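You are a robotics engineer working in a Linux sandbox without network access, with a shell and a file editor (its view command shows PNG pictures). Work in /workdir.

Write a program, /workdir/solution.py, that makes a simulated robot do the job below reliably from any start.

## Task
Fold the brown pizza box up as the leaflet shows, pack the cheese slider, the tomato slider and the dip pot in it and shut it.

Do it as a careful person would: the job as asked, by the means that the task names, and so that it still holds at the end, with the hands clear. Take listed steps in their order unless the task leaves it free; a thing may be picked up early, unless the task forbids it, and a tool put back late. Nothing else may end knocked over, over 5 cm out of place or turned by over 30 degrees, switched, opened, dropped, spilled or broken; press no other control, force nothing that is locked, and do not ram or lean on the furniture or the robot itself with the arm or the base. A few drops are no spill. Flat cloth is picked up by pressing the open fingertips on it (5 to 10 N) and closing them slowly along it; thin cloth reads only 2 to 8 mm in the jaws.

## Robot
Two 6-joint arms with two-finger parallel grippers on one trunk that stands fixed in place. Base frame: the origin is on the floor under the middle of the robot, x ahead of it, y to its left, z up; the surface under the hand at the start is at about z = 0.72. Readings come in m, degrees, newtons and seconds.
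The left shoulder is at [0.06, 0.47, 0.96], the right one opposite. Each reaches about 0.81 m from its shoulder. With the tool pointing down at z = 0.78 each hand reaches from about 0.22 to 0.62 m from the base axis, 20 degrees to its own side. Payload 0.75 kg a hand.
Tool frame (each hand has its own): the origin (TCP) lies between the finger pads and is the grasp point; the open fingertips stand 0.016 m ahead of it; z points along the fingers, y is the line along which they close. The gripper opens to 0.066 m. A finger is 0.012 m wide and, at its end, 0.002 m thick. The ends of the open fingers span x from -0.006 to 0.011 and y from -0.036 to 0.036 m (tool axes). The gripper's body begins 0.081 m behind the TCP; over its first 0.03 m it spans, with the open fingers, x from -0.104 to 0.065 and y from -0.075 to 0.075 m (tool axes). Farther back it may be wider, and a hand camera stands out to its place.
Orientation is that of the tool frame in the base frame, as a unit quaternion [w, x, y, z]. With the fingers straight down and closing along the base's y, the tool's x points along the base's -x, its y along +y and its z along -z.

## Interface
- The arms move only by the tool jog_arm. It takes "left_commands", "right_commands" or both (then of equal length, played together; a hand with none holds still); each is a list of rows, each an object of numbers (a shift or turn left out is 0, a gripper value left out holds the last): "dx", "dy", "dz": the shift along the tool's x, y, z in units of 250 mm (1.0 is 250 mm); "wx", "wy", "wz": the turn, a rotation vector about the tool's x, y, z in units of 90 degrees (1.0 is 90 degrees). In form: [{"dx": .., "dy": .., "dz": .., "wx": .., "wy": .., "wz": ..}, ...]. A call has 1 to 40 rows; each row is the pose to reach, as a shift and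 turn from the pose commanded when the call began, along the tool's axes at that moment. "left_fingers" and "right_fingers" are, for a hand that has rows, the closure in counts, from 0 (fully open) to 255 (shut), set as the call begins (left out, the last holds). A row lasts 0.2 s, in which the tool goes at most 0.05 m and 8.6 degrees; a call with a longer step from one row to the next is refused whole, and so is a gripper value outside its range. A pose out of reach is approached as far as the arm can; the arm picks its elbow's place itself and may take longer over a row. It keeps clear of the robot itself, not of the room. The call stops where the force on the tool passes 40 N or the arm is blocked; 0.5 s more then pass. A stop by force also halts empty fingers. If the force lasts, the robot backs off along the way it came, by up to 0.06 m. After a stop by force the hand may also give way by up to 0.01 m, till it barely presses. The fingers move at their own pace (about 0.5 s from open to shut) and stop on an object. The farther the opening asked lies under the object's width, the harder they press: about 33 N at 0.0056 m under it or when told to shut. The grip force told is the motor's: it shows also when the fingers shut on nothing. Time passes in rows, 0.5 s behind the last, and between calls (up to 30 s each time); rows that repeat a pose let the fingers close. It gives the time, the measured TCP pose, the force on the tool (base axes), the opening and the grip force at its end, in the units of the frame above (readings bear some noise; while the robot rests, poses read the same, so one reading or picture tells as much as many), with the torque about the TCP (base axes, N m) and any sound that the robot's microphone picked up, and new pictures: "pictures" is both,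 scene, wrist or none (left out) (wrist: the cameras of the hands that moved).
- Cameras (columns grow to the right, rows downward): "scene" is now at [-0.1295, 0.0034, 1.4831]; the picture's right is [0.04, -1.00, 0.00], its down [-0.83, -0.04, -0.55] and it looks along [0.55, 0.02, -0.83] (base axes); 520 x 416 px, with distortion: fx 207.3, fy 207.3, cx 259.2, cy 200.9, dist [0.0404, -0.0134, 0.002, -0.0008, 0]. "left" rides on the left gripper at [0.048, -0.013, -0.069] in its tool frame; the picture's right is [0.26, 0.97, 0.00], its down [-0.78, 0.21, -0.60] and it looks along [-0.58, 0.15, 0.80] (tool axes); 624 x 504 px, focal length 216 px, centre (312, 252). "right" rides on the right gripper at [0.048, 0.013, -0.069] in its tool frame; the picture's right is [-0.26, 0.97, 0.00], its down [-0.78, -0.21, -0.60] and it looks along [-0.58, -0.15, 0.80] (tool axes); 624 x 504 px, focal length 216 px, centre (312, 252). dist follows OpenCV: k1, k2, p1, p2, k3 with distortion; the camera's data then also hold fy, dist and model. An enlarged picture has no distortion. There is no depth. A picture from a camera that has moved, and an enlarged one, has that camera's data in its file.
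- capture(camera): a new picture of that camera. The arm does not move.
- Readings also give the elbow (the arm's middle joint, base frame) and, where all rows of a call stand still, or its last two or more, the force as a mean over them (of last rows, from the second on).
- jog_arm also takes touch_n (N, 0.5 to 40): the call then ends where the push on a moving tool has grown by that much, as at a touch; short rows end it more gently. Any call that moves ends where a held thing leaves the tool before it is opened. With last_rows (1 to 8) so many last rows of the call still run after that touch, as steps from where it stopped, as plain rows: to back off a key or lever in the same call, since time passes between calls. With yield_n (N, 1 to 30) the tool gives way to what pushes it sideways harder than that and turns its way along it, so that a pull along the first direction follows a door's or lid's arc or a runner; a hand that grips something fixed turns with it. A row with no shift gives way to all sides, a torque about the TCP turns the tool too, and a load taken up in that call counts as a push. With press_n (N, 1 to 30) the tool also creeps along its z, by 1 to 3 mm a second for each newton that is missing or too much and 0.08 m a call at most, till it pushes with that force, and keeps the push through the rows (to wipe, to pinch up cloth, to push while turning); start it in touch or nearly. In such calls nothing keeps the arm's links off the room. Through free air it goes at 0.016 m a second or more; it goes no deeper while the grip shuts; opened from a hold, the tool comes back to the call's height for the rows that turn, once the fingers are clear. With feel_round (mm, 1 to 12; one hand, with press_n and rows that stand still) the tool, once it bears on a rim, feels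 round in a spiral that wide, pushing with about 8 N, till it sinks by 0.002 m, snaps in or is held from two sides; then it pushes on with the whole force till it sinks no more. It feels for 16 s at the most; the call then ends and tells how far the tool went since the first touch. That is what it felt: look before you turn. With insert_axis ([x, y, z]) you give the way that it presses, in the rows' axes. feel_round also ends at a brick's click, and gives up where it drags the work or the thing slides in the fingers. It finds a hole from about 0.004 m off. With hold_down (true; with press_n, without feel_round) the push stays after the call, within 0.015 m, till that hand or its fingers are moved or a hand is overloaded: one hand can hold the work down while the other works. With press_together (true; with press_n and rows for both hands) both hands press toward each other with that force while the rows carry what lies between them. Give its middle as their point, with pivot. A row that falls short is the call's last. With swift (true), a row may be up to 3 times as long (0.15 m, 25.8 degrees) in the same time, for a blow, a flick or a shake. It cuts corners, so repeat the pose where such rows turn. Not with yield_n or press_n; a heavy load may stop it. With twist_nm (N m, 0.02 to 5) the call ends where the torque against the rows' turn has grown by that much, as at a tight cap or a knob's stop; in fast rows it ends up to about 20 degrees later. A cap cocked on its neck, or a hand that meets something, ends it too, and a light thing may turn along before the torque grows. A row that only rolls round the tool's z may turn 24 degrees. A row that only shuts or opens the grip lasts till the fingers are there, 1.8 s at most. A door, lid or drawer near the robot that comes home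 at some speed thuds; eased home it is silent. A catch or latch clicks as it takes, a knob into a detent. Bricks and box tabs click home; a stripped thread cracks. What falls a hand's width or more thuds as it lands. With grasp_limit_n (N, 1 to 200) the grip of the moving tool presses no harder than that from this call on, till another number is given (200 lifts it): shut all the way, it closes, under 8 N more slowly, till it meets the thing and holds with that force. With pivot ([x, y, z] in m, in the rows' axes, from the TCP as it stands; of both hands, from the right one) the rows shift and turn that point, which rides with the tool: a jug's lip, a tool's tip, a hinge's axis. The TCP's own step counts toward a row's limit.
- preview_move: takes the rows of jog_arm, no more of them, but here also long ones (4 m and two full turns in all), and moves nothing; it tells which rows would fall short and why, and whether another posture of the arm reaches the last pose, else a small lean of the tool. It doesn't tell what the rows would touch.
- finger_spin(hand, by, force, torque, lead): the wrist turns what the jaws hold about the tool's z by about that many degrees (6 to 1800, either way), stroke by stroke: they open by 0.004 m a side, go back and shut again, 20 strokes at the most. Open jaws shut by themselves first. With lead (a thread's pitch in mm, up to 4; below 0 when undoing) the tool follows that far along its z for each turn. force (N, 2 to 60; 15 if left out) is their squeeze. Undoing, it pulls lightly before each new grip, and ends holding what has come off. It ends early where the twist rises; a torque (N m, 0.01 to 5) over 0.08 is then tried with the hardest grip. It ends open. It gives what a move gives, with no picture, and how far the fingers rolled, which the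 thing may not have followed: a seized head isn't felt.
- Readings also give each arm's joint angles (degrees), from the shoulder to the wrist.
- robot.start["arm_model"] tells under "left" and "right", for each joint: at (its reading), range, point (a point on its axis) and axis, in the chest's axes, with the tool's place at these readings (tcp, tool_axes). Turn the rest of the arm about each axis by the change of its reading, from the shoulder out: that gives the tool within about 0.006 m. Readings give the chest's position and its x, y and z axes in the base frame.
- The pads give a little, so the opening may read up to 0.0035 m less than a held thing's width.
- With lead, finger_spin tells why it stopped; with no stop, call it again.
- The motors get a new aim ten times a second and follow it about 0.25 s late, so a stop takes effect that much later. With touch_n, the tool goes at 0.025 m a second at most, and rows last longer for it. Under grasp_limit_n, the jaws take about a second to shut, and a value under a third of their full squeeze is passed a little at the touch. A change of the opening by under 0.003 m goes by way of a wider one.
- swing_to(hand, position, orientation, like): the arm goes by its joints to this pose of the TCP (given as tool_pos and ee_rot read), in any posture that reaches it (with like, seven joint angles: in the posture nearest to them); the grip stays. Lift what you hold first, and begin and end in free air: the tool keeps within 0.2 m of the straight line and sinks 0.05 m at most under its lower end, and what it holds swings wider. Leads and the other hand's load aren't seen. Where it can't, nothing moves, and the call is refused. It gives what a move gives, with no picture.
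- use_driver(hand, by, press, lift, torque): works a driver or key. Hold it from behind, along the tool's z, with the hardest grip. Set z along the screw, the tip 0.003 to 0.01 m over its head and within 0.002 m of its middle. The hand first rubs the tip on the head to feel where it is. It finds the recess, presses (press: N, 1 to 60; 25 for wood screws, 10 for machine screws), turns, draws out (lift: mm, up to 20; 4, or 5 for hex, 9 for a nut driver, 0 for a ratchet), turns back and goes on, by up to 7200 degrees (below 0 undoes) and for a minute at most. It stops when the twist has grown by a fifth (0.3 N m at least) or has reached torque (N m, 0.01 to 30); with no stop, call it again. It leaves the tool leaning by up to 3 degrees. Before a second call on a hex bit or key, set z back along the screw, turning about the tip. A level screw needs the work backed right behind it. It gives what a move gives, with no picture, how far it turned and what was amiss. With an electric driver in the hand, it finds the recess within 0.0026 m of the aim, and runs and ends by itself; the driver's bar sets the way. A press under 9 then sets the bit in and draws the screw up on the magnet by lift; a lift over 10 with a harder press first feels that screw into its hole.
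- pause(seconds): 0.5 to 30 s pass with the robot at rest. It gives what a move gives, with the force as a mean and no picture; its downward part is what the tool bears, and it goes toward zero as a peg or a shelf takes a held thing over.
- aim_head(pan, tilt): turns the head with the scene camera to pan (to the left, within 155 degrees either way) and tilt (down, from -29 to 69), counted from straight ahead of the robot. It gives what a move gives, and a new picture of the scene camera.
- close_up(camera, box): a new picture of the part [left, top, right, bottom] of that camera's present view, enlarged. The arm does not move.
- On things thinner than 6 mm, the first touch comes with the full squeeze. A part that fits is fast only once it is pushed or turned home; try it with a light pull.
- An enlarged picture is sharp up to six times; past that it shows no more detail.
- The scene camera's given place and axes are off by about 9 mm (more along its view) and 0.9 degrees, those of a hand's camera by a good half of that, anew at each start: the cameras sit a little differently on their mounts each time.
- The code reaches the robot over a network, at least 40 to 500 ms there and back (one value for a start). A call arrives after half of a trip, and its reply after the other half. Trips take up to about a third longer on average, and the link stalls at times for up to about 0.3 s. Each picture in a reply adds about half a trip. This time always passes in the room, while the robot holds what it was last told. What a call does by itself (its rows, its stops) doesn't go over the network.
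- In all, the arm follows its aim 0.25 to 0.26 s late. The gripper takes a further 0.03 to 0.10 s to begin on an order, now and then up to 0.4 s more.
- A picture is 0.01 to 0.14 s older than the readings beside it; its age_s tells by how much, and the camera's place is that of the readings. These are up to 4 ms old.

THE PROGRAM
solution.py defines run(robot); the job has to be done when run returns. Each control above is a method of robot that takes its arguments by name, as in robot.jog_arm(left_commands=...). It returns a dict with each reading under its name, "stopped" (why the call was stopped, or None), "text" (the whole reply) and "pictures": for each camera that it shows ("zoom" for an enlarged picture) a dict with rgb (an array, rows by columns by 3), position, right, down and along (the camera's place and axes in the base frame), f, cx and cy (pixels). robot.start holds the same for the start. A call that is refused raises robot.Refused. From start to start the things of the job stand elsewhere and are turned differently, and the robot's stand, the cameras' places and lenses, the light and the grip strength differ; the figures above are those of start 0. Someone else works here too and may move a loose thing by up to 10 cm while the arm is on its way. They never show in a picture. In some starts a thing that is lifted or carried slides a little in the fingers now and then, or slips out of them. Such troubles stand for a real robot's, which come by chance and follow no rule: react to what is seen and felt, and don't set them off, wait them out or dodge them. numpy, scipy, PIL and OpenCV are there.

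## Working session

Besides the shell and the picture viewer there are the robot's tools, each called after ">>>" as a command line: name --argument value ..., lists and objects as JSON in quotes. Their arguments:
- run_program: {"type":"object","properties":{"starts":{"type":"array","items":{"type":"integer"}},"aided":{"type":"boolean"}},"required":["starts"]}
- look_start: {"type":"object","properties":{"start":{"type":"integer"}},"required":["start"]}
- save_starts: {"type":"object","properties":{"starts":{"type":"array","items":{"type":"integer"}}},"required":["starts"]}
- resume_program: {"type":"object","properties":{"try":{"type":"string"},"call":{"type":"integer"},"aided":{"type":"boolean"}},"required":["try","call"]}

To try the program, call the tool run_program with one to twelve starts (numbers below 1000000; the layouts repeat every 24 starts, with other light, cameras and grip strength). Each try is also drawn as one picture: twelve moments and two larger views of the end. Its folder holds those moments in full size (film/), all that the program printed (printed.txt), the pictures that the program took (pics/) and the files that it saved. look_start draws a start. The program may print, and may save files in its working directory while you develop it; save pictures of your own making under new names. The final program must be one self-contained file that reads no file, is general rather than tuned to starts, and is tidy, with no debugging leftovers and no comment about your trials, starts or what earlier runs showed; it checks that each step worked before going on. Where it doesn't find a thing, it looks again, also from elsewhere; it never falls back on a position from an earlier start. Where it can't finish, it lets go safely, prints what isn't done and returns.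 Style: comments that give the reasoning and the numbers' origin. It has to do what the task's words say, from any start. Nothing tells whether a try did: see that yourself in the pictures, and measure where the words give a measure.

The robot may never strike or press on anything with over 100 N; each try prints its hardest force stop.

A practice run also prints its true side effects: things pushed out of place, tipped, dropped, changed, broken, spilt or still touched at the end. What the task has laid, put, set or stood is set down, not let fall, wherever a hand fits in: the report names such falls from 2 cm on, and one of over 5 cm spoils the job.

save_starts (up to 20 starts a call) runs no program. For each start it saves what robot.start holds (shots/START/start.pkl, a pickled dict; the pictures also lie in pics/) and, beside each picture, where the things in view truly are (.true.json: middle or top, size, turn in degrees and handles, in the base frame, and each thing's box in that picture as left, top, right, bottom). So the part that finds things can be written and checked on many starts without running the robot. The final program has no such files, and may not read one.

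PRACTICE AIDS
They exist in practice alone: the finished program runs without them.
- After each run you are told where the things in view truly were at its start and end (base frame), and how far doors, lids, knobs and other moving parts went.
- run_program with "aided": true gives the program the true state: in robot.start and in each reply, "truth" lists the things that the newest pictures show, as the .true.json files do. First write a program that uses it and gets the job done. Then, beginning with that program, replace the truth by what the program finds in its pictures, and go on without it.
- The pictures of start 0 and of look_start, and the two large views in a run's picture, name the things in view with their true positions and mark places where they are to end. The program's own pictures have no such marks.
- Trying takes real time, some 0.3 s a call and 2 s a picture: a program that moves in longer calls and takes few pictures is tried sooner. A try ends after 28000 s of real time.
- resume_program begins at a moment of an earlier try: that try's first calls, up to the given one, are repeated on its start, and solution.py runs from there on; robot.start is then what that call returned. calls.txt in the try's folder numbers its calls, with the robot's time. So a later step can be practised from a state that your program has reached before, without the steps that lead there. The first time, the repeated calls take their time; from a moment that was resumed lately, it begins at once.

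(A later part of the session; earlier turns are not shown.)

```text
truly, at the end (base frame, m): brown pizza box middle [0.503, -0.026, 0.749], turned 131.0 degrees; cheese slider middle [0.598, 0.086, 0.745], turned 142.0 degrees; brown pizza box inside top [0.502, -0.028, 0.75], turned 131.0 degrees; dip pot middle [0.651, 0.156, 0.738], turned 143.0 degrees; brown pizza box right front ear middle [0.515, 0.073, 0.801], turned to 93.1 degrees (shut 90.0, open 0.0); brown pizza box right side middle [0.433, 0.041, 0.775], turned to 89.0 degrees (shut 90.0, open 0.0); brown pizza box inner wall middle [0.566, 0.028, 0.829], turned to 65.5 degrees (shut 90.0, open 0.0); brown pizza box wall top middle [0.588, 0.047, 0.828], turned to 55.9 degrees (shut 90.0, open 0.0); brown pizza box front wall middle [0.579, 0.039, 0.801], turned to 44.2 degrees (shut 90.0, open 0.0); brown pizza box right back ear middle [0.389, -0.036, 0.749], turned to 89.9 degrees (shut 90.0, open 0.0); brown pizza box lid flap middle [0.267, -0.231, 0.798], turned to 68.8 degrees (shut 90.0, open 0.0); brown pizza box left lid wing middle [0.394, -0.242, 0.777], turned to 91.4 degrees (shut 90.0, open 0.0); brown pizza box lid middle [0.333, -0.174, 0.755], turned to -1.9 degrees (shut 90.0, open 0.0); brown pizza box right lid wing middle [0.274, -0.103, 0.777], turned to 88.8 degrees (shut 90.0, open 0.0); brown pizza box left front ear middle [0.604, -0.029, 0.802], turned to 93.2 degrees (shut 90.0, open 0.0); brown pizza box left back ear middle [0.478, -0.139, 0.75], turned to 89.9 degrees (shut 90.0, open 0.0)
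truly, parts that move: brown pizza box front wall turns from 90 (shut) to 0 (open) degrees: -0 at the start, -2.4 to 90.5 on the way, 44.2 at the end; brown pizza box left front ear turns from 90 (shut) to 0 (open) degrees: -0 at the start, -29.6 to 156 on the way, 93.2 at the end; brown pizza box left side turns from 90 (shut) to 0 (open) degrees: -0 at the start, -0.1 to 147.3 on the way, 88.1 at the end; brown pizza box right front ear turns from 90 (shut) to 0 (open) degrees: -0 at the start, -38.8 to 155.2 on the way, 93.1 at the end; brown pizza box wall top turns from 90 (shut) to 0 (open) degrees: -0 at the start, -0.4 to 96.3 on the way, 55.9 at the end; brown pizza box right side turns from 90 (shut) to 0 (open) degrees: 0 at the start, -0.1 to 149.4 on the way, 89 at the end; brown pizza box inner wall turns from 90 (shut) to 0 (open) degrees: -0 at the start, -0 to 110.9 on the way, 65.5 at the end; brown pizza box back wall turns from 90 (shut) to 0 (open) degrees: -0 at the start, -1 to 90.5 on the way, 32.4 at the end
Trouble on the way to slide the box: the left hand fell short
Trouble on the way to slide the box: the left hand fell short
Trouble on the way to fold the side-: the edge slipped off the finger
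Trouble on the way to fold the side+: the edge slipped off the finger
Trouble on the way to raise the front wall: the edge slipped off the finger
Trouble on the way to fold the flap: the edge slipped off the finger
Trouble on the way to fold the flap: the edge slipped off the finger
Trouble on the way to fold the flap: the edge slipped off the finger
Trouble on the way to fold the flap: the edge slipped off the finger
Trouble on the way to fold the flap: the edge slipped off the finger
Trouble on the way to fold the flap: the edge slipped off the finger
Trouble on the way to fold the flap: the edge slipped off the finger
Trouble on the way to fold the wing+: the edge slipped off the finger
Trouble on the way to fold the wing+: the edge slipped off the finger
Trouble on the way to fold the wing+: the edge slipped off the finger
Trouble on the way to put the box on its base: the jaws shut on nothing
Trouble on the way to put the box on its base: no hand can get hold of the box
Trouble on the way to put the box on its base: no hand can get hold of the box
Trouble on the way to click the tabs home: the box has been moved

start 54: the program ran to its end; ended at 1513 s after 595 calls; force stops 1, the hardest at 43 N; side effects: none; picture: runs/052_start54/film.png
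truly, at the start (base frame, m): brown pizza box middle [0.314, -0.227, 0.721], turned 131.0 degrees; cheese slider middle [0.552, 0.115, 0.745], turned 143.0 degrees; brown pizza box inside top [0.313, -0.228, 0.723], turned 131.0 degrees; tomato slider middle [0.499, 0.044, 0.745], turned -177.0 degrees; dip pot middle [0.604, 0.185, 0.738], turned 143.0 degrees; brown pizza box left side middle [0.395, -0.321, 0.721], turned to 0.0 degrees (shut 90.0, open 0.0); brown pizza box left front ear middle [0.484, -0.245, 0.721], turned to -0.0 degrees (shut 90.0, open 0.0); order tray middle [0.552, 0.115, 0.724], turned 143.0 degrees; brown pizza box right front ear middle [0.323, -0.056, 0.721], turned to -0.0 degrees (shut 90.0, open 0.0); brown pizza box left back ear middle [0.306, -0.398, 0.721], turned to 0.0 degrees (shut 90.0, open 0.0); brown pizza box front wall middle [0.405, -0.149, 0.721], turned to -0.0 degrees (shut 90.0, open 0.0); brown pizza box wall top middle [0.428, -0.129, 0.721], turned to -0.0 degrees (shut 90.0, open 0.0); pizza box leaflet middle [0.486, -0.587, 0.853], turned -138.0 degrees; brown pizza box inner wall middle [0.452, -0.11, 0.721], turned to -0.0 degrees (shut 90.0, open 0.0); brown pizza box back wall middle [0.224, -0.305, 0.721], turned to -0.0 degrees (shut 90.0, open 0.0); yellow t-shirt middle [0.71, -0.326, 0.764], its own corners (two of the hem, then the upper outer ends) [[0.649, -0.398, 0.723], [0.704, -0.305, 0.722], [0.744, -0.473, 0.732], [0.62, -0.332, 0.721]], the middle of its top edge [0.81, -0.27, 0.724], 12% lying open
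truly, at the end (base frame, m): brown pizza box middle [0.369, -0.103, 0.721], turned 160.0 degrees; brown pizza box inside top [0.369, -0.105, 0.723], turned 160.0 degrees; brown pizza box back wall middle [0.337, -0.19, 0.749], turned to 87.6 degrees (shut 90.0, open 0.0); brown pizza box right back ear middle [0.275, -0.162, 0.749], turned to 89.5 degrees (shut 90.0, open 0.0); brown pizza box lid middle [0.367, -0.11, 0.778], turned to 91.5 degrees (shut 90.0, open 0.0); pizza box leaflet middle [0.486, -0.587, 0.853], turned -138.0 degrees; brown pizza box left lid wing middle [0.455, -0.138, 0.756], turned to 89.7 degrees (shut 90.0, open 0.0); brown pizza box left side middle [0.46, -0.137, 0.749], turned to 89.2 degrees (shut 90.0, open 0.0); brown pizza box right lid wing middle [0.282, -0.074, 0.756], turned to 89.6 degrees (shut 90.0, open 0.0); brown pizza box right side middle [0.279, -0.069, 0.749], turned to 89.2 degrees (shut 90.0, open 0.0)
truly, parts that move: brown pizza box left side turns from 90 (shut) to 0 (open) degrees: 0 at the start, 0 to 147.7 on the way, 89.2 at the end; brown pizza box left front ear turns from 90 (shut) to 0 (open) degrees: -0 at the start, -31.4 to 153.9 on the way, 89.6 at the end; brown pizza box right front ear turns from 90 (shut) to 0 (open) degrees: -0 at the start, -30.4 to 154.5 on the way, 89.6 at the end; brown pizza box left back ear turns from 90 (shut) to 0 (open) degrees: 0 at the start, -31.4 to 156.5 on the way, 89.5 at the end; brown pizza box front wall turns from 90 (shut) to 0 (open) degrees: -0 at the start, -0.4 to 90.8 on the way, 89.6 at the end; brown pizza box wall top turns from 90 (shut) to 0 (open) degrees: -0 at the start, -0.4 to 97.7 on the way, 79.9 at the end; brown pizza box inner wall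 turns from 90 (shut) to 0 (open) degrees: -0 at the start, -0 to 109.2 on the way, 99.3 at the end; brown pizza box back wall turns from 90 (shut) to 0 (open) degrees: -0 at the start, -0.8 to 90.5 on the way, 87.6 at the end
Trouble on the way to fold the side+: the edge slipped off the finger
Trouble on the way to fold the side+: the edge slipped off the finger
Trouble on the way to fold the wing-: the edge slipped off the finger
Trouble on the way to fold the wing-: the edge slipped off the finger
Trouble on the way to fold the flap: stopped in row 2 (right hand): the force on the tool passed its limit at 43 N (the readings are from after the stop); the commanded pose is now the measured one
Trouble on the way to fold the wing+: the edge slipped off the finger

start 55: the program ran to its end; ended at 271 s after 134 calls; force stops 0; side effects: none; picture: runs/052_start55/film.png
truly, at the start (base frame, m): brown pizza box middle [0.337, -0.239, 0.721], turned 141.0 degrees; cheese slider middle [0.486, 0.049, 0.745], turned 31.0 degrees; brown pizza box inside top [0.336, -0.24, 0.723], turned 141.0 degrees; tomato slider middle [0.441, 0.125, 0.745], turned 71.0 degrees; dip pot middle [0.531, -0.026, 0.738], turned 31.0 degrees; order tray middle [0.486, 0.049, 0.724], turned 31.0 degrees; brown pizza box left side middle [0.433, -0.318, 0.721], turned to 0.0 degrees (shut 90.0, open 0.0); brown pizza box back wall middle [0.262, -0.331, 0.721], turned to -0.0 degrees (shut 90.0, open 0.0); brown pizza box right front ear middle [0.316, -0.07, 0.721], turned to -0.0 degrees (shut 90.0, open 0.0); brown pizza box inner wall middle [0.452, -0.1, 0.721], turned to -0.0 degrees (shut 90.0, open 0.0); brown pizza box front wall middle [0.413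, -0.147, 0.721], turned to -0.0 degrees (shut 90.0, open 0.0); brown pizza box left back ear middle [0.359, -0.409, 0.721], turned to 0.0 degrees (shut 90.0, open 0.0); brown pizza box left front ear middle [0.508, -0.227, 0.721], turned to -0.0 degrees (shut 90.0, open 0.0); brown pizza box wall top middle [0.433, -0.123, 0.721], turned to -0.0 degrees (shut 90.0, open 0.0); pizza box leaflet middle [0.43, -0.511, 0.853], turned -133.0 degrees; brown pizza box right side middle [0.241, -0.16, 0.721], turned to 0.0 degrees (shut 90.0, open 0.0)
truly, at the end (base frame, m): brown pizza box middle [0.373, -0.256, 0.722], turned 130.0 degrees; cheese slider middle [0.486, 0.049, 0.745], turned 31.0 degrees; brown pizza box inside top [0.372, -0.257, 0.723], turned 130.0 degrees; tomato slider middle [0.441, 0.125, 0.745], turned 71.0 degrees; dip pot middle [0.531, -0.026, 0.738], turned 31.0 degrees; brown pizza box left side middle [0.437, -0.331, 0.749], turned to 86.7 degrees (shut 90.0, open 0.0); brown pizza box left front ear middle [0.53, -0.26, 0.749], turned to -12.4 degrees (shut 90.0, open 0.0); pizza box leaflet middle [0.43, -0.511, 0.853], turned -133.0 degrees; brown pizza box right side middle [0.293, -0.161, 0.722], turned to 0.1 degrees (shut 90.0, open 0.0); brown pizza box right back ear middle [0.204, -0.237, 0.722], turned to 0.4 degrees (shut 90.0, open 0.0); brown pizza box left back ear middle [0.352, -0.411, 0.749], turned to -12.4 degrees (shut 90.0, open 0.0); yellow t-shirt middle [0.675, -0.29, 0.764], its own corners (two of the hem, then the upper outer ends) [[0.614, -0.362, 0.723], [0.669, -0.269, 0.722], [0.708, -0.438, 0.732], [0.584, -0.296, 0.721]], the middle of its top edge [0.775, -0.235, 0.724], 12% lying open; brown pizza box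 front wall middle [0.464, -0.179, 0.722], turned to 0.2 degrees (shut 90.0, open 0.0); brown pizza box right front ear middle [0.383, -0.085, 0.722], turned to 0.2 degrees (shut 90.0, open 0.0); brown pizza box wall top middle [0.488, -0.159, 0.722], turned to -0.0 degrees (shut 90.0, open 0.0); brown pizza box right lid wing middle [0.119, -0.322, 0.722], turned to 0.0 degrees (shut 90.0, open 0.0)
truly, parts that move: brown pizza box left side turns from 90 (shut) to 0 (open) degrees: 0 at the start, 0 to 146.6 on the way, 86.7 at the end; brown pizza box back wall turns from 90 (shut) to 0 (open) degrees: -0 at the start, -0 to 0.4 on the way, -0 at the end; brown pizza box right front ear turns from 90 (shut) to 0 (open) degrees: -0 at the start, -0.1 to 0.2 on the way, 0.2 at the end; brown pizza box inner wall turns from 90 (shut) to 0 (open) degrees: -0 at the start, -0 to -0 on the way, -0 at the end; brown pizza box front wall turns from 90 (shut) to 0 (open) degrees: -0 at the start, -0 to 0.2 on the way, 0.2 at the end; brown pizza box left back ear turns from 90 (shut) to 0 (open) degrees: 0 at the start, -27.9 to 0.1 on the way, -12.4 at the end; brown pizza box left front ear turns from 90 (shut) to 0 (open) degrees: -0 at the start, -27.9 to -0 on the way, -12.4 at the end; brown pizza box wall top turns from 90 (shut) to 0 (open) degrees: -0 at the start, -0 to -0 on the way, -0 at the end
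Trouble on the way to fold the side+: there is no room for both hands
Trouble on the way to fold the side+: there is no room for both hands
Trouble on the way to fold the side+: there is no room for both hands
Trouble on the way to fold the side+: there is no room for both hands
Trouble on the way to fold the side+: there is no room for both hands
Trouble on the way to fold the side+: there is no room for both hands
Trouble on the way to fold the side+: there is no room for both hands
Trouble on the way to fold the side+: there is no room for both hands
Trouble on the way to fold the side+: there is no room for both hands

start 56: the program ran to its end; ended at 1426 s after 616 calls; force stops 4, the hardest at 43 N; side effects: none; picture: runs/052_start56/film.png
truly, at the start (base frame, m): brown pizza box middle [0.366, -0.165, 0.721], turned 113.0 degrees; cheese slider middle [0.638, 0.099, 0.745], turned 139.0 degrees; brown pizza box inside top [0.364, -0.165, 0.723], turned 113.0 degrees; tomato slider middle [0.58, 0.033, 0.745], turned 179.0 degrees; dip pot middle [0.696, 0.166, 0.738], turned 139.0 degrees; brown pizza box back wall middle [0.256, -0.212, 0.721], turned to -0.0 degrees (shut 90.0, open 0.0); brown pizza box right side middle [0.317, -0.05, 0.721], turned to 0.0 degrees (shut 90.0, open 0.0); brown pizza box right front ear middle [0.425, -0.004, 0.721], turned to -0.0 degrees (shut 90.0, open 0.0); brown pizza box right back ear middle [0.209, -0.097, 0.721], turned to 0.0 degrees (shut 90.0, open 0.0); brown pizza box front wall middle [0.475, -0.118, 0.721], turned to -0.0 degrees (shut 90.0, open 0.0); brown pizza box left side middle [0.415, -0.279, 0.721], turned to 0.0 degrees (shut 90.0, open 0.0); brown pizza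 box left back ear middle [0.306, -0.325, 0.721], turned to 0.0 degrees (shut 90.0, open 0.0); brown pizza box wall top middle [0.504, -0.105, 0.721], turned to -0.0 degrees (shut 90.0, open 0.0); brown pizza box lid middle [0.151, -0.257, 0.721], turned to 0.0 degrees (shut 90.0, open 0.0); brown pizza box inner wall middle [0.532, -0.093, 0.721], turned to -0.0 degrees (shut 90.0, open 0.0); brown pizza box left front ear middle [0.523, -0.232, 0.721], turned to -0.0 degrees (shut 90.0, open 0.0)
truly, at the end (base frame, m): brown pizza box middle [0.492, -0.009, 0.744], turned 133.0 degrees; cheese slider middle [0.638, 0.099, 0.745], turned 139.0 degrees; brown pizza box inside top [0.49, -0.01, 0.745], turned 133.0 degrees; tomato slider middle [0.58, 0.033, 0.745], turned 179.0 degrees; dip pot middle [0.696, 0.166, 0.738], turned 139.0 degrees; brown pizza box left lid wing middle [0.39, -0.227, 0.782], turned to 91.4 degrees (shut 90.0, open 0.0); brown pizza box inner wall middle [0.551, 0.046, 0.823], turned to 63.5 degrees (shut 90.0, open 0.0); brown pizza box right side middle [0.421, 0.059, 0.771], turned to 87.5 degrees (shut 90.0, open 0.0); brown pizza box right front ear middle [0.504, 0.095, 0.794], turned to 88.1 degrees (shut 90.0, open 0.0); brown pizza box wall top middle [0.572, 0.065, 0.821], turned to 51.3 degrees (shut 90.0, open 0.0); brown pizza box right back ear middle [0.378, -0.021, 0.75], turned to 90.0 degrees (shut 90.0, open 0.0); brown pizza box front wall middle [0.566, 0.059, 0.793], turned to 51.8 degrees (shut 90.0, open 0.0); brown pizza box lid middle [0.326, -0.161, 0.76], turned to -0.9 degrees (shut 90.0, open 0.0); brown pizza box lid flap middle [0.248, -0.232, 0.789], turned to 0.1 degrees (shut 90.0, open 0.0); pizza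 box leaflet middle [0.517, -0.469, 0.853], turned -139.0 degrees; brown pizza box left back ear middle [0.47, -0.122, 0.75], turned to 90.0 degrees (shut 90.0, open 0.0)
truly, parts that move: brown pizza box back wall turns from 90 (shut) to 0 (open) degrees: -0 at the start, -1 to 90.5 on the way, 30.7 at the end; brown pizza box right side turns from 90 (shut) to 0 (open) degrees: 0 at the start, -0.1 to 147.2 on the way, 87.5 at the end; brown pizza box right front ear turns from 90 (shut) to 0 (open) degrees: -0 at the start, -29.1 to 156.2 on the way, 88.1 at the end; brown pizza box right back ear turns from 90 (shut) to 0 (open) degrees: 0 at the start, -29 to 155.5 on the way, 90 at the end; brown pizza box front wall turns from 90 (shut) to 0 (open) degrees: -0 at the start, -2.3 to 90.4 on the way, 51.8 at the end; brown pizza box left side turns from 90 (shut) to 0 (open) degrees: 0 at the start, 0 to 146.3 on the way, 86.8 at the end; brown pizza box left back ear turns from 90 (shut) to 0 (open) degrees: 0 at the start, -27.8 to 155.7 on the way, 90 at the end; brown pizza box wall top turns from 90 (shut) to 0 (open) degrees: -0 at the start, -0.5 to 97.4 on the way, 51.3 at the end
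Trouble on the way to fold the side+: the edge slipped off the finger
Trouble on the way to raise the front wall: stopped in row 11 (right hand): the force on the tool passed its limit at 43 N (the readings are from after the stop); the commanded pose is now the measured one
Trouble on the way to fold the wing-: the edge slipped off the finger
Trouble on the way to fold the wing-: the edge slipped off the finger
Trouble on the way to fold the flap: the edge slipped off the finger
Trouble on the way to fold the flap: the edge slipped off the finger
Trouble on the way to fold the flap: stopped in row 9 (right hand): the force on the tool passed its limit at 40 N (the readings are from after the stop); the commanded pose is now the measured one
Trouble on the way to fold the flap: stopped in row 2 (right hand): the force on the tool passed its limit at 40 N (the readings are from after the stop); the commanded pose is now the measured one
Trouble on the way to fold the flap: stopped in row 9 (right hand): the force on the tool passed its limit at 41 N (the readings are from after the stop); the commanded pose is now the measured one
Trouble on the way to fold the flap: the edge slipped off the finger
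Trouble on the way to fold the flap: the box has been moved
Trouble on the way to fold the flap: the box has been moved
Trouble on the way to fold the flap: the edge slipped off the finger

start 60: the program ran to its end; ended at 1320 s after 499 calls; force stops 0; side effects: none; picture: runs/052_start60/film.png
truly, at the start (base frame, m): brown pizza box middle [0.381, -0.203, 0.721], turned 123.0 degrees; cheese slider middle [0.552, 0.136, 0.745], turned 160.0 degrees; brown pizza box inside top [0.379, -0.204, 0.723], turned 123.0 degrees; tomato slider middle [0.522, 0.053, 0.745], turned -160.0 degrees; dip pot middle [0.583, 0.218, 0.738], turned 160.0 degrees; order tray middle [0.552, 0.136, 0.724], turned 160.0 degrees; brown pizza box right front ear middle [0.413, -0.035, 0.721], turned to -0.0 degrees (shut 90.0, open 0.0); brown pizza box right side middle [0.314, -0.099, 0.721], turned to 0.0 degrees (shut 90.0, open 0.0); brown pizza box back wall middle [0.28, -0.267, 0.721], turned to -0.0 degrees (shut 90.0, open 0.0); brown pizza box inner wall middle [0.533, -0.106, 0.721], turned to -0.0 degrees (shut 90.0, open 0.0); brown pizza box left side middle [0.448, -0.308, 0.721], turned to 0.0 degrees (shut 90.0, open 0.0); brown pizza box wall top middle [0.507, -0.122, 0.721], turned to -0.0 degrees (shut 90.0, open 0.0); brown pizza box right back ear middle [0.215, -0.162, 0.721], turned to 0.0 degrees (shut 90.0, open 0.0); brown pizza box left back ear middle [0.348, -0.371, 0.721], turned to 0.0 degrees (shut 90.0, open 0.0); brown pizza box front wall middle [0.481, -0.139, 0.721], turned to -0.0 degrees (shut 90.0, open 0.0); brown pizza box lid middle [0.184, -0.329, 0.721], turned to 0.0 degrees (shut 90.0, open 0.0)
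truly, at the end (base frame, m): brown pizza box middle [0.485, -0.032, 0.768], turned 135.0 degrees; cheese slider middle [0.552, 0.136, 0.745], turned 160.0 degrees; brown pizza box inside top [0.484, -0.033, 0.768], turned 135.0 degrees; dip pot middle [0.583, 0.218, 0.738], turned 160.0 degrees; brown pizza box right side middle [0.407, 0.027, 0.792], turned to 89.2 degrees (shut 90.0, open 0.0); brown pizza box right back ear middle [0.374, -0.047, 0.747], turned to 89.9 degrees (shut 90.0, open 0.0); brown pizza box right lid wing middle [0.246, -0.109, 0.722], turned to 0.4 degrees (shut 90.0, open 0.0); brown pizza box right front ear middle [0.482, 0.06, 0.837], turned to 89.6 degrees (shut 90.0, open 0.0); brown pizza box wall top middle [0.52, 0.002, 0.86], turned to 88.0 degrees (shut 90.0, open 0.0); brown pizza box back wall middle [0.41, -0.107, 0.722], turned to 31.0 degrees (shut 90.0, open 0.0); brown pizza box left lid wing middle [0.39, -0.254, 0.743], turned to 91.8 degrees (shut 90.0, open 0.0); brown pizza box lid middle [0.328, -0.187, 0.722], turned to -0.8 degrees (shut 90.0, open 0.0); brown pizza box inner wall middle [0.527, 0.009, 0.835], turned to 91.2 degrees (shut 90.0, open 0.0); brown pizza box front wall middle [0.532, 0.014, 0.838], turned to 89.5 degrees (shut 90.0, open 0.0); brown pizza box lid flap middle [0.25, -0.264, 0.722], turned to 0.9 degrees (shut 90.0, open 0.0); brown pizza box left back ear middle [0.469, -0.143, 0.747], turned to 90.0 degrees (shut 90.0, open 0.0)
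truly, parts that move: brown pizza box right front ear turns from 90 (shut) to 0 (open) degrees: -0 at the start, -31.7 to 155.1 on the way, 89.6 at the end; brown pizza box right side turns from 90 (shut) to 0 (open) degrees: 0 at the start, 0 to 147.8 on the way, 89.2 at the end; brown pizza box back wall turns from 90 (shut) to 0 (open) degrees: -0 at the start, -0.9 to 90.5 on the way, 31 at the end; brown pizza box inner wall turns from 90 (shut) to 0 (open) degrees: -0 at the start, -0 to 103.6 on the way, 91.2 at the end; brown pizza box left side turns from 90 (shut) to 0 (open) degrees: 0 at the start, 0 to 146.1 on the way, 89.1 at the end; brown pizza box wall top turns from 90 (shut) to 0 (open) degrees: -0 at the start, -0.2 to 97.2 on the way, 88 at the end; brown pizza box right back ear turns from 90 (shut) to 0 (open) degrees: 0 at the start, -31.7 to 155.8 on the way, 89.9 at the end; brown pizza box left back ear turns from 90 (shut) to 0 (open) degrees: 0 at the start, -27.3 to 157 on the way, 90 at the end
Trouble on the way to fold the side-: the edge slipped off the finger
Trouble on the way to fold the side-: the edge slipped off the finger
Trouble on the way to fold the side-: the edge slipped off the finger
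Trouble on the way to fold the side+: the edge slipped off the finger
Trouble on the way to fold the flap: the edge slipped off the finger
Trouble on the way to fold the flap: the edge slipped off the finger
Trouble on the way to fold the flap: the edge slipped off the finger
Trouble on the way to fold the flap: the edge slipped off the finger
Trouble on the way to fold the flap: the edge slipped off the finger
Trouble on the way to fold the flap: the edge slipped off the finger
Trouble on the way to fold the flap: the edge slipped off the finger
Trouble on the way to fold the flap: the edge slipped off the finger
Trouble on the way to fold the flap: the edge slipped off the finger

start 62: the program ran to its end; ended at 2287 s after 1096 calls; force stops 12, the hardest at 41 N; side effects: none; picture: runs/052_start62/film.png
truly, at the start (base frame, m): brown pizza box middle [0.328, -0.164, 0.721], turned 140.0 degrees; cheese slider middle [0.629, 0.132, 0.745], turned -31.0 degrees; brown pizza box inside top [0.327, -0.165, 0.723], turned 140.0 degrees; tomato slider middle [0.673, 0.208, 0.745], turned 9.0 degrees; dip pot middle [0.584, 0.056, 0.738], turned -31.0 degrees; brown pizza box right front ear middle [0.309, 0.006, 0.721], turned to -0.0 degrees (shut 90.0, open 0.0); brown pizza box right side middle [0.233, -0.084, 0.721], turned to 0.0 degrees (shut 90.0, open 0.0); brown pizza box front wall middle [0.405, -0.073, 0.721], turned to -0.0 degrees (shut 90.0, open 0.0); brown pizza box back wall middle [0.251, -0.255, 0.721], turned to -0.0 degrees (shut 90.0, open 0.0); brown pizza box inner wall middle [0.444, -0.026, 0.721], turned to -0.0 degrees (shut 90.0, open 0.0); brown pizza box left side middle [0.423, -0.244, 0.721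], turned to 0.0 degrees (shut 90.0, open 0.0); brown pizza box wall top middle [0.425, -0.049, 0.721], turned to -0.0 degrees (shut 90.0, open 0.0); brown pizza box right back ear middle [0.157, -0.173, 0.721], turned to 0.0 degrees (shut 90.0, open 0.0); brown pizza box left front ear middle [0.498, -0.154, 0.721], turned to -0.0 degrees (shut 90.0, open 0.0); brown pizza box left back ear middle [0.346, -0.334, 0.721], turned to 0.0 degrees (shut 90.0, open 0.0); brown pizza box lid middle [0.177, -0.342, 0.721], turned to 0.0 degrees (shut 90.0, open 0.0)
truly, at the end (base frame, m): brown pizza box middle [0.505, -0.029, 0.768], turned 130.0 degrees; cheese slider middle [0.629, 0.132, 0.745], turned -31.0 degrees; brown pizza box inside top [0.504, -0.031, 0.768], turned 130.0 degrees; tomato slider middle [0.673, 0.208, 0.745], turned 9.0 degrees; brown pizza box right lid wing middle [0.26, -0.086, 0.722], turned to 0.4 degrees (shut 90.0, open 0.0); brown pizza box right side middle [0.433, 0.036, 0.792], turned to 90.0 degrees (shut 90.0, open 0.0); brown pizza box left lid wing middle [0.392, -0.244, 0.743], turned to 89.9 degrees (shut 90.0, open 0.0); brown pizza box right back ear middle [0.393, -0.035, 0.747], turned to 89.9 degrees (shut 90.0, open 0.0); brown pizza box lid flap middle [0.251, -0.241, 0.722], turned to 0.0 degrees (shut 90.0, open 0.0); brown pizza box lid middle [0.336, -0.171, 0.722], turned to -0.9 degrees (shut 90.0, open 0.0); brown pizza box right front ear middle [0.51, 0.062, 0.836], turned to 89.4 degrees (shut 90.0, open 0.0); brown pizza box left back ear middle [0.479, -0.14, 0.748], turned to 89.9 degrees (shut 90.0, open 0.0); brown pizza box back wall middle [0.423, -0.098, 0.722], turned to 31.0 degrees (shut 90.0, open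 0.0); brown pizza box left side middle [0.557, -0.113, 0.792], turned to 88.1 degrees (shut 90.0, open 0.0); brown pizza box inner wall middle [0.548, 0.006, 0.864], turned to 63.5 degrees (shut 90.0, open 0.0); pizza box leaflet middle [0.519, -0.452, 0.853], turned -132.0 degrees
truly, parts that move: brown pizza box right front ear turns from 90 (shut) to 0 (open) degrees: -0 at the start, -46.5 to 155.9 on the way, 89.4 at the end; brown pizza box right side turns from 90 (shut) to 0 (open) degrees: 0 at the start, 0 to 151.4 on the way, 90 at the end; brown pizza box front wall turns from 90 (shut) to 0 (open) degrees: -0 at the start, -2.3 to 90.4 on the way, 52.4 at the end; brown pizza box back wall turns from 90 (shut) to 0 (open) degrees: -0 at the start, -0.5 to 90.5 on the way, 31 at the end; brown pizza box inner wall turns from 90 (shut) to 0 (open) degrees: -0 at the start, -0 to 112 on the way, 63.5 at the end; brown pizza box left side turns from 90 (shut) to 0 (open) degrees: 0 at the start, -0.1 to 148.3 on the way, 88.1 at the end; brown pizza box wall top turns from 90 (shut) to 0 (open) degrees: -0 at the start, -0.6 to 96.7 on the way, 52.6 at the end; brown pizza box right back ear turns from 90 (shut) to 0 (open) degrees: 0 at the start, -46.4 to 155.6 on the way, 89.9 at the end
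mmanded pose is now the measured one
Trouble on the way to slide the box: stopped in row 5 (right hand): the force on the tool passed its limit at 40 N (the readings are from after the stop); the commanded pose is now the measured one
Trouble on the way to fold the flap: the edge slipped off the finger
Trouble on the way to slide the box: stopped in row 5 (right hand): the force on the tool passed its limit at 41 N (the readings are from after the stop); the commanded pose is now the measured one
Trouble on the way to slide the box: stopped in row 4 (right hand): the force on the tool passed its limit at 40 N (the readings are from after the stop); the commanded pose is now the measured one
Trouble on the way to slide the box: stopped in row 5 (right hand): the force on the tool passed its limit at 40 N (the readings are from after the stop); the commanded pose is now the measured one
Trouble on the way to fold the flap: the edge slipped off the finger
Trouble on the way to slide the box: stopped in row 4 (right hand): the force on the tool passed its limit at 40 N (the readings are from after the stop); the commanded pose is now the measured one
Trouble on the way to slide the box: stopped in row 5 (right hand): the force on the tool passed its limit at 40 N (the readings are from after the stop); the commanded pose is now the measured one
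Trouble on the way to slide the box: stopped in row 5 (right hand): the force on the tool passed its limit at 40 N (the readings are from after the stop); the commanded pose is now the measured one
Trouble on the way to fold the flap: the edge slipped off the finger
Trouble on the way to fold the flap: the edge slipped off the finger
Trouble on the way to fold the flap: the edge slipped off the finger
Trouble on the way to fold the flap: the edge slipped off the finger
Trouble on the way to slide the box: stopped in row 3 (right hand): the force on the tool passed its limit at 40 N (the readings are from after the stop); the commanded pose is now the measured one
Trouble on the way to slide the box: stopped in row 5 (right hand): the force on the tool passed its limit at 40 N (the readings are from after the stop); the commanded pose is now the measured one
Trouble on the way to fold the flap: the edge slipped off the finger
Trouble on the way to fold the flap: stopped in row 9 (right hand): the force on the tool passed its limit at 40 N (the readings are from after the stop); the commanded pose is now the measured one

start 65: the program ran to its end; ended at 2550 s after 1162 calls; force stops 2, the hardest at 40 N; side effects: none; picture: runs/052_start65/film.png
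truly, at the start (base frame, m): brown pizza box middle [0.284, -0.236, 0.721], turned 104.0 degrees; cheese slider middle [0.489, 0.07, 0.745], turned -109.0 degrees; brown pizza box inside top [0.282, -0.236, 0.723], turned 104.0 degrees; tomato slider middle [0.572, 0.041, 0.745], turned -69.0 degrees; dip pot middle [0.406, 0.098, 0.738], turned -109.0 degrees; brown pizza box front wall middle [0.4, -0.208, 0.721], turned to -0.0 degrees (shut 90.0, open 0.0); brown pizza box left front ear middle [0.427, -0.329, 0.721], turned to -0.0 degrees (shut 90.0, open 0.0); brown pizza box right front ear middle [0.369, -0.088, 0.721], turned to -0.0 degrees (shut 90.0, open 0.0); brown pizza box left side middle [0.313, -0.357, 0.721], turned to 0.0 degrees (shut 90.0, open 0.0); brown pizza box wall top middle [0.43, -0.201, 0.721], turned to -0.0 degrees (shut 90.0, open 0.0); order tray middle [0.489, 0.07, 0.724], turned -109.0 degrees; brown pizza box inner wall middle [0.459, -0.194, 0.721], turned to -0.0 degrees (shut 90.0, open 0.0); brown pizza box right side middle [0.255, -0.115, 0.721], turned to 0.0 degrees (shut 90.0, open 0.0); brown pizza box left back ear middle [0.199, -0.384, 0.721], turned to 0.0 degrees (shut 90.0, open 0.0); pizza box leaflet middle [0.473, -0.544, 0.853], turned -132.0 degrees; yellow t-shirt middle [0.675, -0.29, 0.764], its own corners (two of the hem, then the upper outer ends) [[0.614, -0.362, 0.723], [0.669, -0.269, 0.722], [0.708, -0.438, 0.732], [0.584, -0.296, 0.721]], the middle of its top edge [0.775, -0.235, 0.724], 12% lying open
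truly, at the end (base frame, m): brown pizza box middle [0.501, 0.017, 0.775], turned 133.0 degrees; cheese slider middle [0.493, 0.077, 0.745], turned -111.0 degrees; brown pizza box inside top [0.5, 0.016, 0.776], turned 133.0 degrees; dip pot middle [0.406, 0.099, 0.738], turned -109.0 degrees; brown pizza box right side middle [0.423, 0.078, 0.798], turned to 88.1 degrees (shut 90.0, open 0.0); brown pizza box right lid wing middle [0.263, -0.048, 0.722], turned to 0.9 degrees (shut 90.0, open 0.0); brown pizza box right back ear middle [0.391, 0.007, 0.747], turned to 90.1 degrees (shut 90.0, open 0.0); brown pizza box right front ear middle [0.496, 0.105, 0.851], turned to 87.8 degrees (shut 90.0, open 0.0); brown pizza box left lid wing middle [0.402, -0.198, 0.743], turned to 93.6 degrees (shut 90.0, open 0.0); brown pizza box inner wall middle [0.535, 0.048, 0.878], turned to 62.6 degrees (shut 90.0, open 0.0); brown pizza box lid flap middle [0.263, -0.204, 0.722], turned to 0.1 degrees (shut 90.0, open 0.0); brown pizza box lid middle [0.343, -0.129, 0.722], turned to -0.6 degrees (shut 90.0, open 0.0); brown pizza box back wall middle [0.427, -0.052, 0.722], turned to 36.6 degrees (shut 90.0, open 0.0); brown pizza box wall top middle [0.555, 0.067, 0.887], turned to 53.4 degrees (shut 90.0, open 0.0); brown pizza box front wall middle [0.556, 0.068, 0.857], turned to 52.2 degrees (shut 90.0, open 0.0); order tray middle [0.489, 0.07, 0.724], turned -109.0 degrees
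truly, parts that move: brown pizza box front wall turns from 90 (shut) to 0 (open) degrees: -0 at the start, -1.6 to 90.6 on the way, 52.2 at the end; brown pizza box left front ear turns from 90 (shut) to 0 (open) degrees: -0 at the start, -33.3 to 155.1 on the way, 87.8 at the end; brown pizza box right front ear turns from 90 (shut) to 0 (open) degrees: -0 at the start, -33.3 to 155.9 on the way, 87.8 at the end; brown pizza box left side turns from 90 (shut) to 0 (open) degrees: 0 at the start, 0 to 148.1 on the way, 88 at the end; brown pizza box wall top turns from 90 (shut) to 0 (open) degrees: -0 at the start, -0.6 to 98.3 on the way, 53.4 at the end; brown pizza box inner wall turns from 90 (shut) to 0 (open) degrees: -0 at the start, -0 to 110.3 on the way, 62.6 at the end; brown pizza box right side turns from 90 (shut) to 0 (open) degrees: 0 at the start, -0.1 to 148.1 on the way, 88.1 at the end; brown pizza box left back ear turns from 90 (shut) to 0 (open) degrees: 0 at the start, -33.3 to 156.8 on the way, 90.1 at the end
Trouble on the way to fold the back ear+: the right hand fell short
Trouble on the way to fold the flap: the edge slipped off the finger
Trouble on the way to fold the flap: the edge slipped off the finger
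Trouble on the way to slide the box: stopped in row 5 (right hand): the force on the tool passed its limit at 40 N (the readings are from after the stop); the commanded pose is now the measured one
Trouble on the way to fold the flap: the edge slipped off the finger
Trouble on the way to slide the box: stopped in row 4 (right hand): the force on the tool passed its limit at 40 N (the readings are from after the stop); the commanded pose is now the measured one
Trouble on the way to fold the flap: the edge slipped off the finger
Trouble on the way to fold the flap: the edge slipped off the finger
Trouble on the way to fold the flap: the edge slipped off the finger
Trouble on the way to fold the flap: the edge slipped off the finger
Trouble on the way to fold the flap: the edge slipped off the finger
Trouble on the way to fold the flap: the left hand fell short
Trouble on the way to fold the flap: the edge slipped off the finger

start 69: the program ran to its end; ended at 1281 s after 545 calls; force stops 8, the hardest at 49 N; side effects: none; picture: runs/052_start69/film.png
truly, at the start (base frame, m): brown pizza box middle [0.322, -0.229, 0.721], turned 103.0 degrees; cheese slider middle [0.516, 0.122, 0.745], turned 167.0 degrees; brown pizza box inside top [0.32, -0.23, 0.723], turned 103.0 degrees; tomato slider middle [0.497, 0.036, 0.745], turned -153.0 degrees; dip pot middle [0.536, 0.208, 0.738], turned 167.0 degrees; brown pizza box front wall middle [0.438, -0.202, 0.721], turned to -0.0 degrees (shut 90.0, open 0.0); brown pizza box wall top middle [0.468, -0.195, 0.721], turned to -0.0 degrees (shut 90.0, open 0.0); brown pizza box inner wall middle [0.498, -0.188, 0.721], turned to -0.0 degrees (shut 90.0, open 0.0); brown pizza box left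 front ear middle [0.465, -0.323, 0.721], turned to -0.0 degrees (shut 90.0, open 0.0); brown pizza box left side middle [0.35, -0.35, 0.721], turned to 0.0 degrees (shut 90.0, open 0.0); brown pizza box right front ear middle [0.408, -0.082, 0.721], turned to -0.0 degrees (shut 90.0, open 0.0); brown pizza box right side middle [0.294, -0.108, 0.721], turned to 0.0 degrees (shut 90.0, open 0.0); brown pizza box back wall middle [0.206, -0.256, 0.721], turned to -0.0 degrees (shut 90.0, open 0.0); brown pizza box left back ear middle [0.236, -0.377, 0.721], turned to 0.0 degrees (shut 90.0, open 0.0); order tray middle [0.516, 0.122, 0.724], turned 167.0 degrees; pizza box leaflet middle [0.466, -0.53, 0.853], turned -137.0 degrees
truly, at the end (base frame, m): brown pizza box middle [0.486, -0.021, 0.77], turned 135.0 degrees; cheese slider middle [0.516, 0.124, 0.745], turned 167.0 degrees; brown pizza box inside top [0.485, -0.023, 0.77], turned 135.0 degrees; dip pot middle [0.537, 0.21, 0.738], turned 167.0 degrees; brown pizza box wall top middle [0.519, 0.011, 0.864], turned to 78.0 degrees (shut 90.0, open 0.0); brown pizza box left lid wing middle [0.392, -0.243, 0.743], turned to 91.5 degrees (shut 90.0, open 0.0); brown pizza box right side middle [0.408, 0.037, 0.793], turned to 88.9 degrees (shut 90.0, open 0.0); brown pizza box inner wall middle [0.526, 0.018, 0.84], turned to 101.1 degrees (shut 90.0, open 0.0); brown pizza box front wall middle [0.531, 0.023, 0.842], turned to 89.6 degrees (shut 90.0, open 0.0); brown pizza box left back ear middle [0.471, -0.132, 0.747], turned to 90.9 degrees (shut 90.0, open 0.0); brown pizza box left side middle [0.544, -0.101, 0.793], turned to 88.8 degrees (shut 90.0, open 0.0); brown pizza box lid middle [0.33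, -0.176, 0.722], turned to -0.8 degrees (shut 90.0, open 0.0); brown pizza box back wall middle [0.411, -0.096, 0.722], turned to 32.5 degrees (shut 90.0, open 0.0); brown pizza box lid flap middle [0.253, -0.252, 0.728], turned to 16.1 degrees (shut 90.0, open 0.0); brown pizza box left front ear middle [0.577, -0.027, 0.841], turned to 89.6 degrees (shut 90.0, open 0.0); brown pizza box right back ear middle [0.375, -0.036, 0.747], turned to 90.8 degrees (shut 90.0, open 0.0)
truly, parts that move: brown pizza box front wall turns from 90 (shut) to 0 (open) degrees: -0 at the start, -2.6 to 90.5 on the way, 89.6 at the end; brown pizza box wall top turns from 90 (shut) to 0 (open) degrees: -0 at the start, -0.4 to 97.5 on the way, 78 at the end; brown pizza box inner wall turns from 90 (shut) to 0 (open) degrees: -0 at the start, -0 to 109.8 on the way, 101.1 at the end; brown pizza box left front ear turns from 90 (shut) to 0 (open) degrees: -0 at the start, -31.5 to 155.9 on the way, 89.6 at the end; brown pizza box left side turns from 90 (shut) to 0 (open) degrees: 0 at the start, 0 to 147.7 on the way, 88.8 at the end; brown pizza box right front ear turns from 90 (shut) to 0 (open) degrees: -0 at the start, -36.2 to 155.2 on the way, 89.6 at the end; brown pizza box right side turns from 90 (shut) to 0 (open) degrees: 0 at the start, -0.1 to 148.8 on the way, 88.9 at the end; brown pizza box back wall turns from 90 (shut) to 0 (open) degrees: -0 at the start, -1.5 to 90.5 on the way, 32.5 at the end
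Trouble on the way to slide the box: the left hand fell short
Trouble on the way to raise the front wall: stopped in row 5 (right hand): the force on the tool passed its limit at 42 N (the readings are from after the stop); the commanded pose is now the measured one
Trouble on the way to fold the flap: stopped in row 3 (right hand): the force on the tool passed its limit at 45 N (the readings are from after the stop); the commanded pose is now the measured one
Trouble on the way to fold the flap: stopped in row 2 (right hand): the force on the tool passed its limit at 49 N (the readings are from after the stop); the commanded pose is now the measured one
Trouble on the way to fold the flap: stopped in row 2 (right hand): the force on the tool passed its limit at 42 N (the readings are from after the stop); the commanded pose is now the measured one
Trouble on the way to fold the flap: the edge slipped off the finger
Trouble on the way to fold the flap: stopped in row 8 (right hand): the force on the tool passed its limit at 46 N (the readings are from after the stop); the commanded pose is now the measured one
Trouble on the way to fold the flap: stopped in row 8 (right hand): the force on the tool passed its limit at 40 N (the readings are from after the stop); the commanded pose is now the measured one
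Trouble on the way to fold the flap: stopped in row 8 (right hand): the force on the tool passed its limit at 47 N (the readings are from after the stop); the commanded pose is now the measured one
Trouble on the way to fold the flap: stopped in row 8 (right hand): the force on the tool passed its limit at 40 N (the readings are from after the stop); the commanded pose is now the measured one
Trouble on the way to fold the flap: the edge slipped off the finger
```

```bash
cd /workdir; for n in 48 54 60 69; do echo "== $n"; awk '/STATE strip/{f=1} /STATE front/{print;exit} f' runs/052_start$n/log.txt | cut -c1-170 | sed 's/front wall //' | tail -n +11; done
```

```text
== 48
257   l tip [86 49 46] err [1 -1 -3] ff [0 0 -10] F [-0 -3 8] gap 28.6 grip 2.8
258   l tip [85 50 45] err [1 -0 2] ff [0 0 -10] F [2 4 13] gap 26.7 grip 2.9
259   l tip [82 49 39] err [-1 -1 2] ff [0 0 -8] F [2 6 11] gap 25.5 grip 3.7
260   l tip [82 48 32] err [-1 -2 3] ff [0 0 -5] F [1 5 8] gap 25.4 grip 2.6
261   l tip [79 48 19] err [-2 -2 2] ff [0 0 -2] F [2 7 6] gap 28.3 grip 1.7
262   l tip [77 49 10] err [-1 -1 1] ff [0 0 -3] F [2 4 5] gap 30.9 grip 1.8
263   l tip [87 49 11] err [6 -1 -1] ff [0 0 3] F [2 -3 -3] gap 10.1 grip 31.5
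270    L [0.81] [319 -174 47] b FW=90 IW=109 S+=90 S-=90 WT=70 | err [-1.8 -1.9  0.2] BE-+4 top-5
280    L [0.84] [319 -174 47] b  | err [-2.6 -1.9  0.3] BE-+3 W-+4 top-5
290    L [0.83] [319 -175 47] b  | err [-2.6 -1.5  0.3] BE-+3 top-4
290 STATE front t=722
== 54
285   l tip [89 47 55] err [5 -3 1] ff [0 0 -7] F [-1 -9 3] gap 28.6 grip 2.0
286   l tip [90 47 51] err [6 -3 2] ff [0 0 -10] F [0 -2 9] gap 28.6 grip 2.6
287 | stopped in row 2 (left hand): the held thing left the tool; the commanded pose is now the measured one
288   l tip [86 48 48] err [2 -2 5] ff [0 0 -10] F [-1 -1 8] gap 26.5 grip 3.2
289 | stopped in row 3 (left hand): the held thing left the tool; the commanded pose is now the measured one
290 | stopped in row 1 (left hand): the held thing left the tool; the commanded pose is now the measured one
291 | stopped in row 1 (left hand): the held thing left the tool; the commanded pose is now the measured one
292   l tip [83 47 44] err [-1 -3 7] ff [0 0 -8] F [0 2 9] gap 25.2 grip 1.8
293   l tip [81 46 39] err [-1 -4 10] ff [0 0 -5] F [2 6 10] gap 25.5 grip 2.4
294   l tip [80 45 27] err [-1 -5 11] ff [0 0 -2] F [1 5 7] gap 26.9 grip 2.1
295   l tip [79 47 14] err [-0 -3 5] ff [0 0 -3] F [-0 2 3] gap 27.5 grip 3.7
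296   l tip [83 48 15] err [0 -2 3] ff [0 0 3] F [-3 -6 -6] gap 19.7 grip 24.1
297   l tip [88 48 16] err [1 -2 4] ff [3 -0 3] F [-7 -8 -6] gap 9.9 grip 27.3
304    L [0.84] [318 -171 47] b FE+=90 FE-=90 FW=90 IW=108 S+=90 S-=90 WT=70 | err [-0.4 -1.   0.1] W-+5 top-5
314    L [0.81] [318 -171 48] b  | err [-0.3 -1.5  0. ] W-+4 top-4
324    L [0.78] [318 -171 48] b  | err [-0.7 -2.4  0.2] BE-+3 W-+4 top-4
324 STATE front t=812
== 60
309   l tip [85 49 50] err [1 -1 1] ff [0 0 -10] F [-1 -5 8] gap 27.4 grip 2.7
310 | stopped in row 2 (left hand): the held thing left the tool; the commanded pose is now the measured one
311   l tip [85 50 48] err [1 -0 5] ff [0 0 -10] F [2 5 11] gap 26.5 grip 3.2
312 | stopped in row 3 (left hand): the held thing left the tool; the commanded pose is now the measured one
313   l tip [82 52 37] err [-2 2 -0] ff [0 0 -8] F [-3 -5 3] gap 25.7 grip 2.8
314 | stopped in row 3 (left hand): the held thing left the tool; the commanded pose is now the measured one
315   l tip [81 50 34] err [-2 0 5] ff [0 0 -5] F [2 8 9] gap 25.7 grip 3.2
316   l tip [80 49 23] err [-1 -1 7] ff [0 0 -2] F [3 6 6] gap 26.2 grip 2.4
317   l tip [79 50 11] err [-1 -0 2] ff [0 0 -3] F [2 4 4] gap 27.2 grip 2.1
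318   l tip [88 49 12] err [5 -1 0] ff [0 0 3] F [-2 -5 -7] gap 8.7 grip 32.7
325    L [0.83] [315 -172 48] b FW=90 IW=99 S-=89 WT=80 | err [-0.5 -1.9 -0.1] BE-+3 W-+7 top-5
329 | heard: click, click
335    L [0.82] [315 -173 48] b IW=89 WT=90 | err [ 0.4 -2.4 -0.2] top-5
335 STATE front t=880
== 69
319 | stopped in row 2 (left hand): the held thing left the tool; the commanded pose is now the measured one
320   l tip [89 49 48] err [5 -1 -2] ff [0 0 -10] F [-2 -3 6] gap 28.1 grip 2.7
321   l tip [88 49 46] err [4 -1 2] ff [0 0 -10] F [1 2 12] gap 26.2 grip 2.9
322 | stopped in row 3 (left hand): the held thing left the tool; the commanded pose is now the measured one
323   l tip [85 50 40] err [1 -0 3] ff [0 0 -8] F [3 4 9] gap 25.5 grip 3.5
324   l tip [84 48 35] err [1 -2 7] ff [0 0 -5] F [3 6 9] gap 25.3 grip 3.5
325   l tip [82 46 24] err [1 -4 8] ff [0 0 -2] F [3 7 6] gap 28.3 grip 2.4
326   l tip [80 46 14] err [1 -4 5] ff [0 0 -3] F [-0 3 4] gap 32.9 grip 3.8
327   l tip [88 46 14] err [9 -4 2] ff [0 0 3] F [-1 -5 -4] gap 12.7 grip 30.2
328   l tip [90 47 15] err [0 -3 3] ff [3 0 3] F [-9 -11 -9] gap 8.7 grip 28.5
335    L [0.84] [314 -175 47] b FW=90 IW=109 S+=90 S-=90 WT=70 | err [-1.2 -1.6  0.2] L+3 BE-+3 top-5
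346    L [0.75] [313 -175 47] b  | err [ 0.2 -1.8  0.2] BE-+3 top-4
356    L [0.75] [313 -175 47] b  | err [-2.7  1.1  0.3] S++4 S--3 W-+5 top-4
356 STATE front t=858
```

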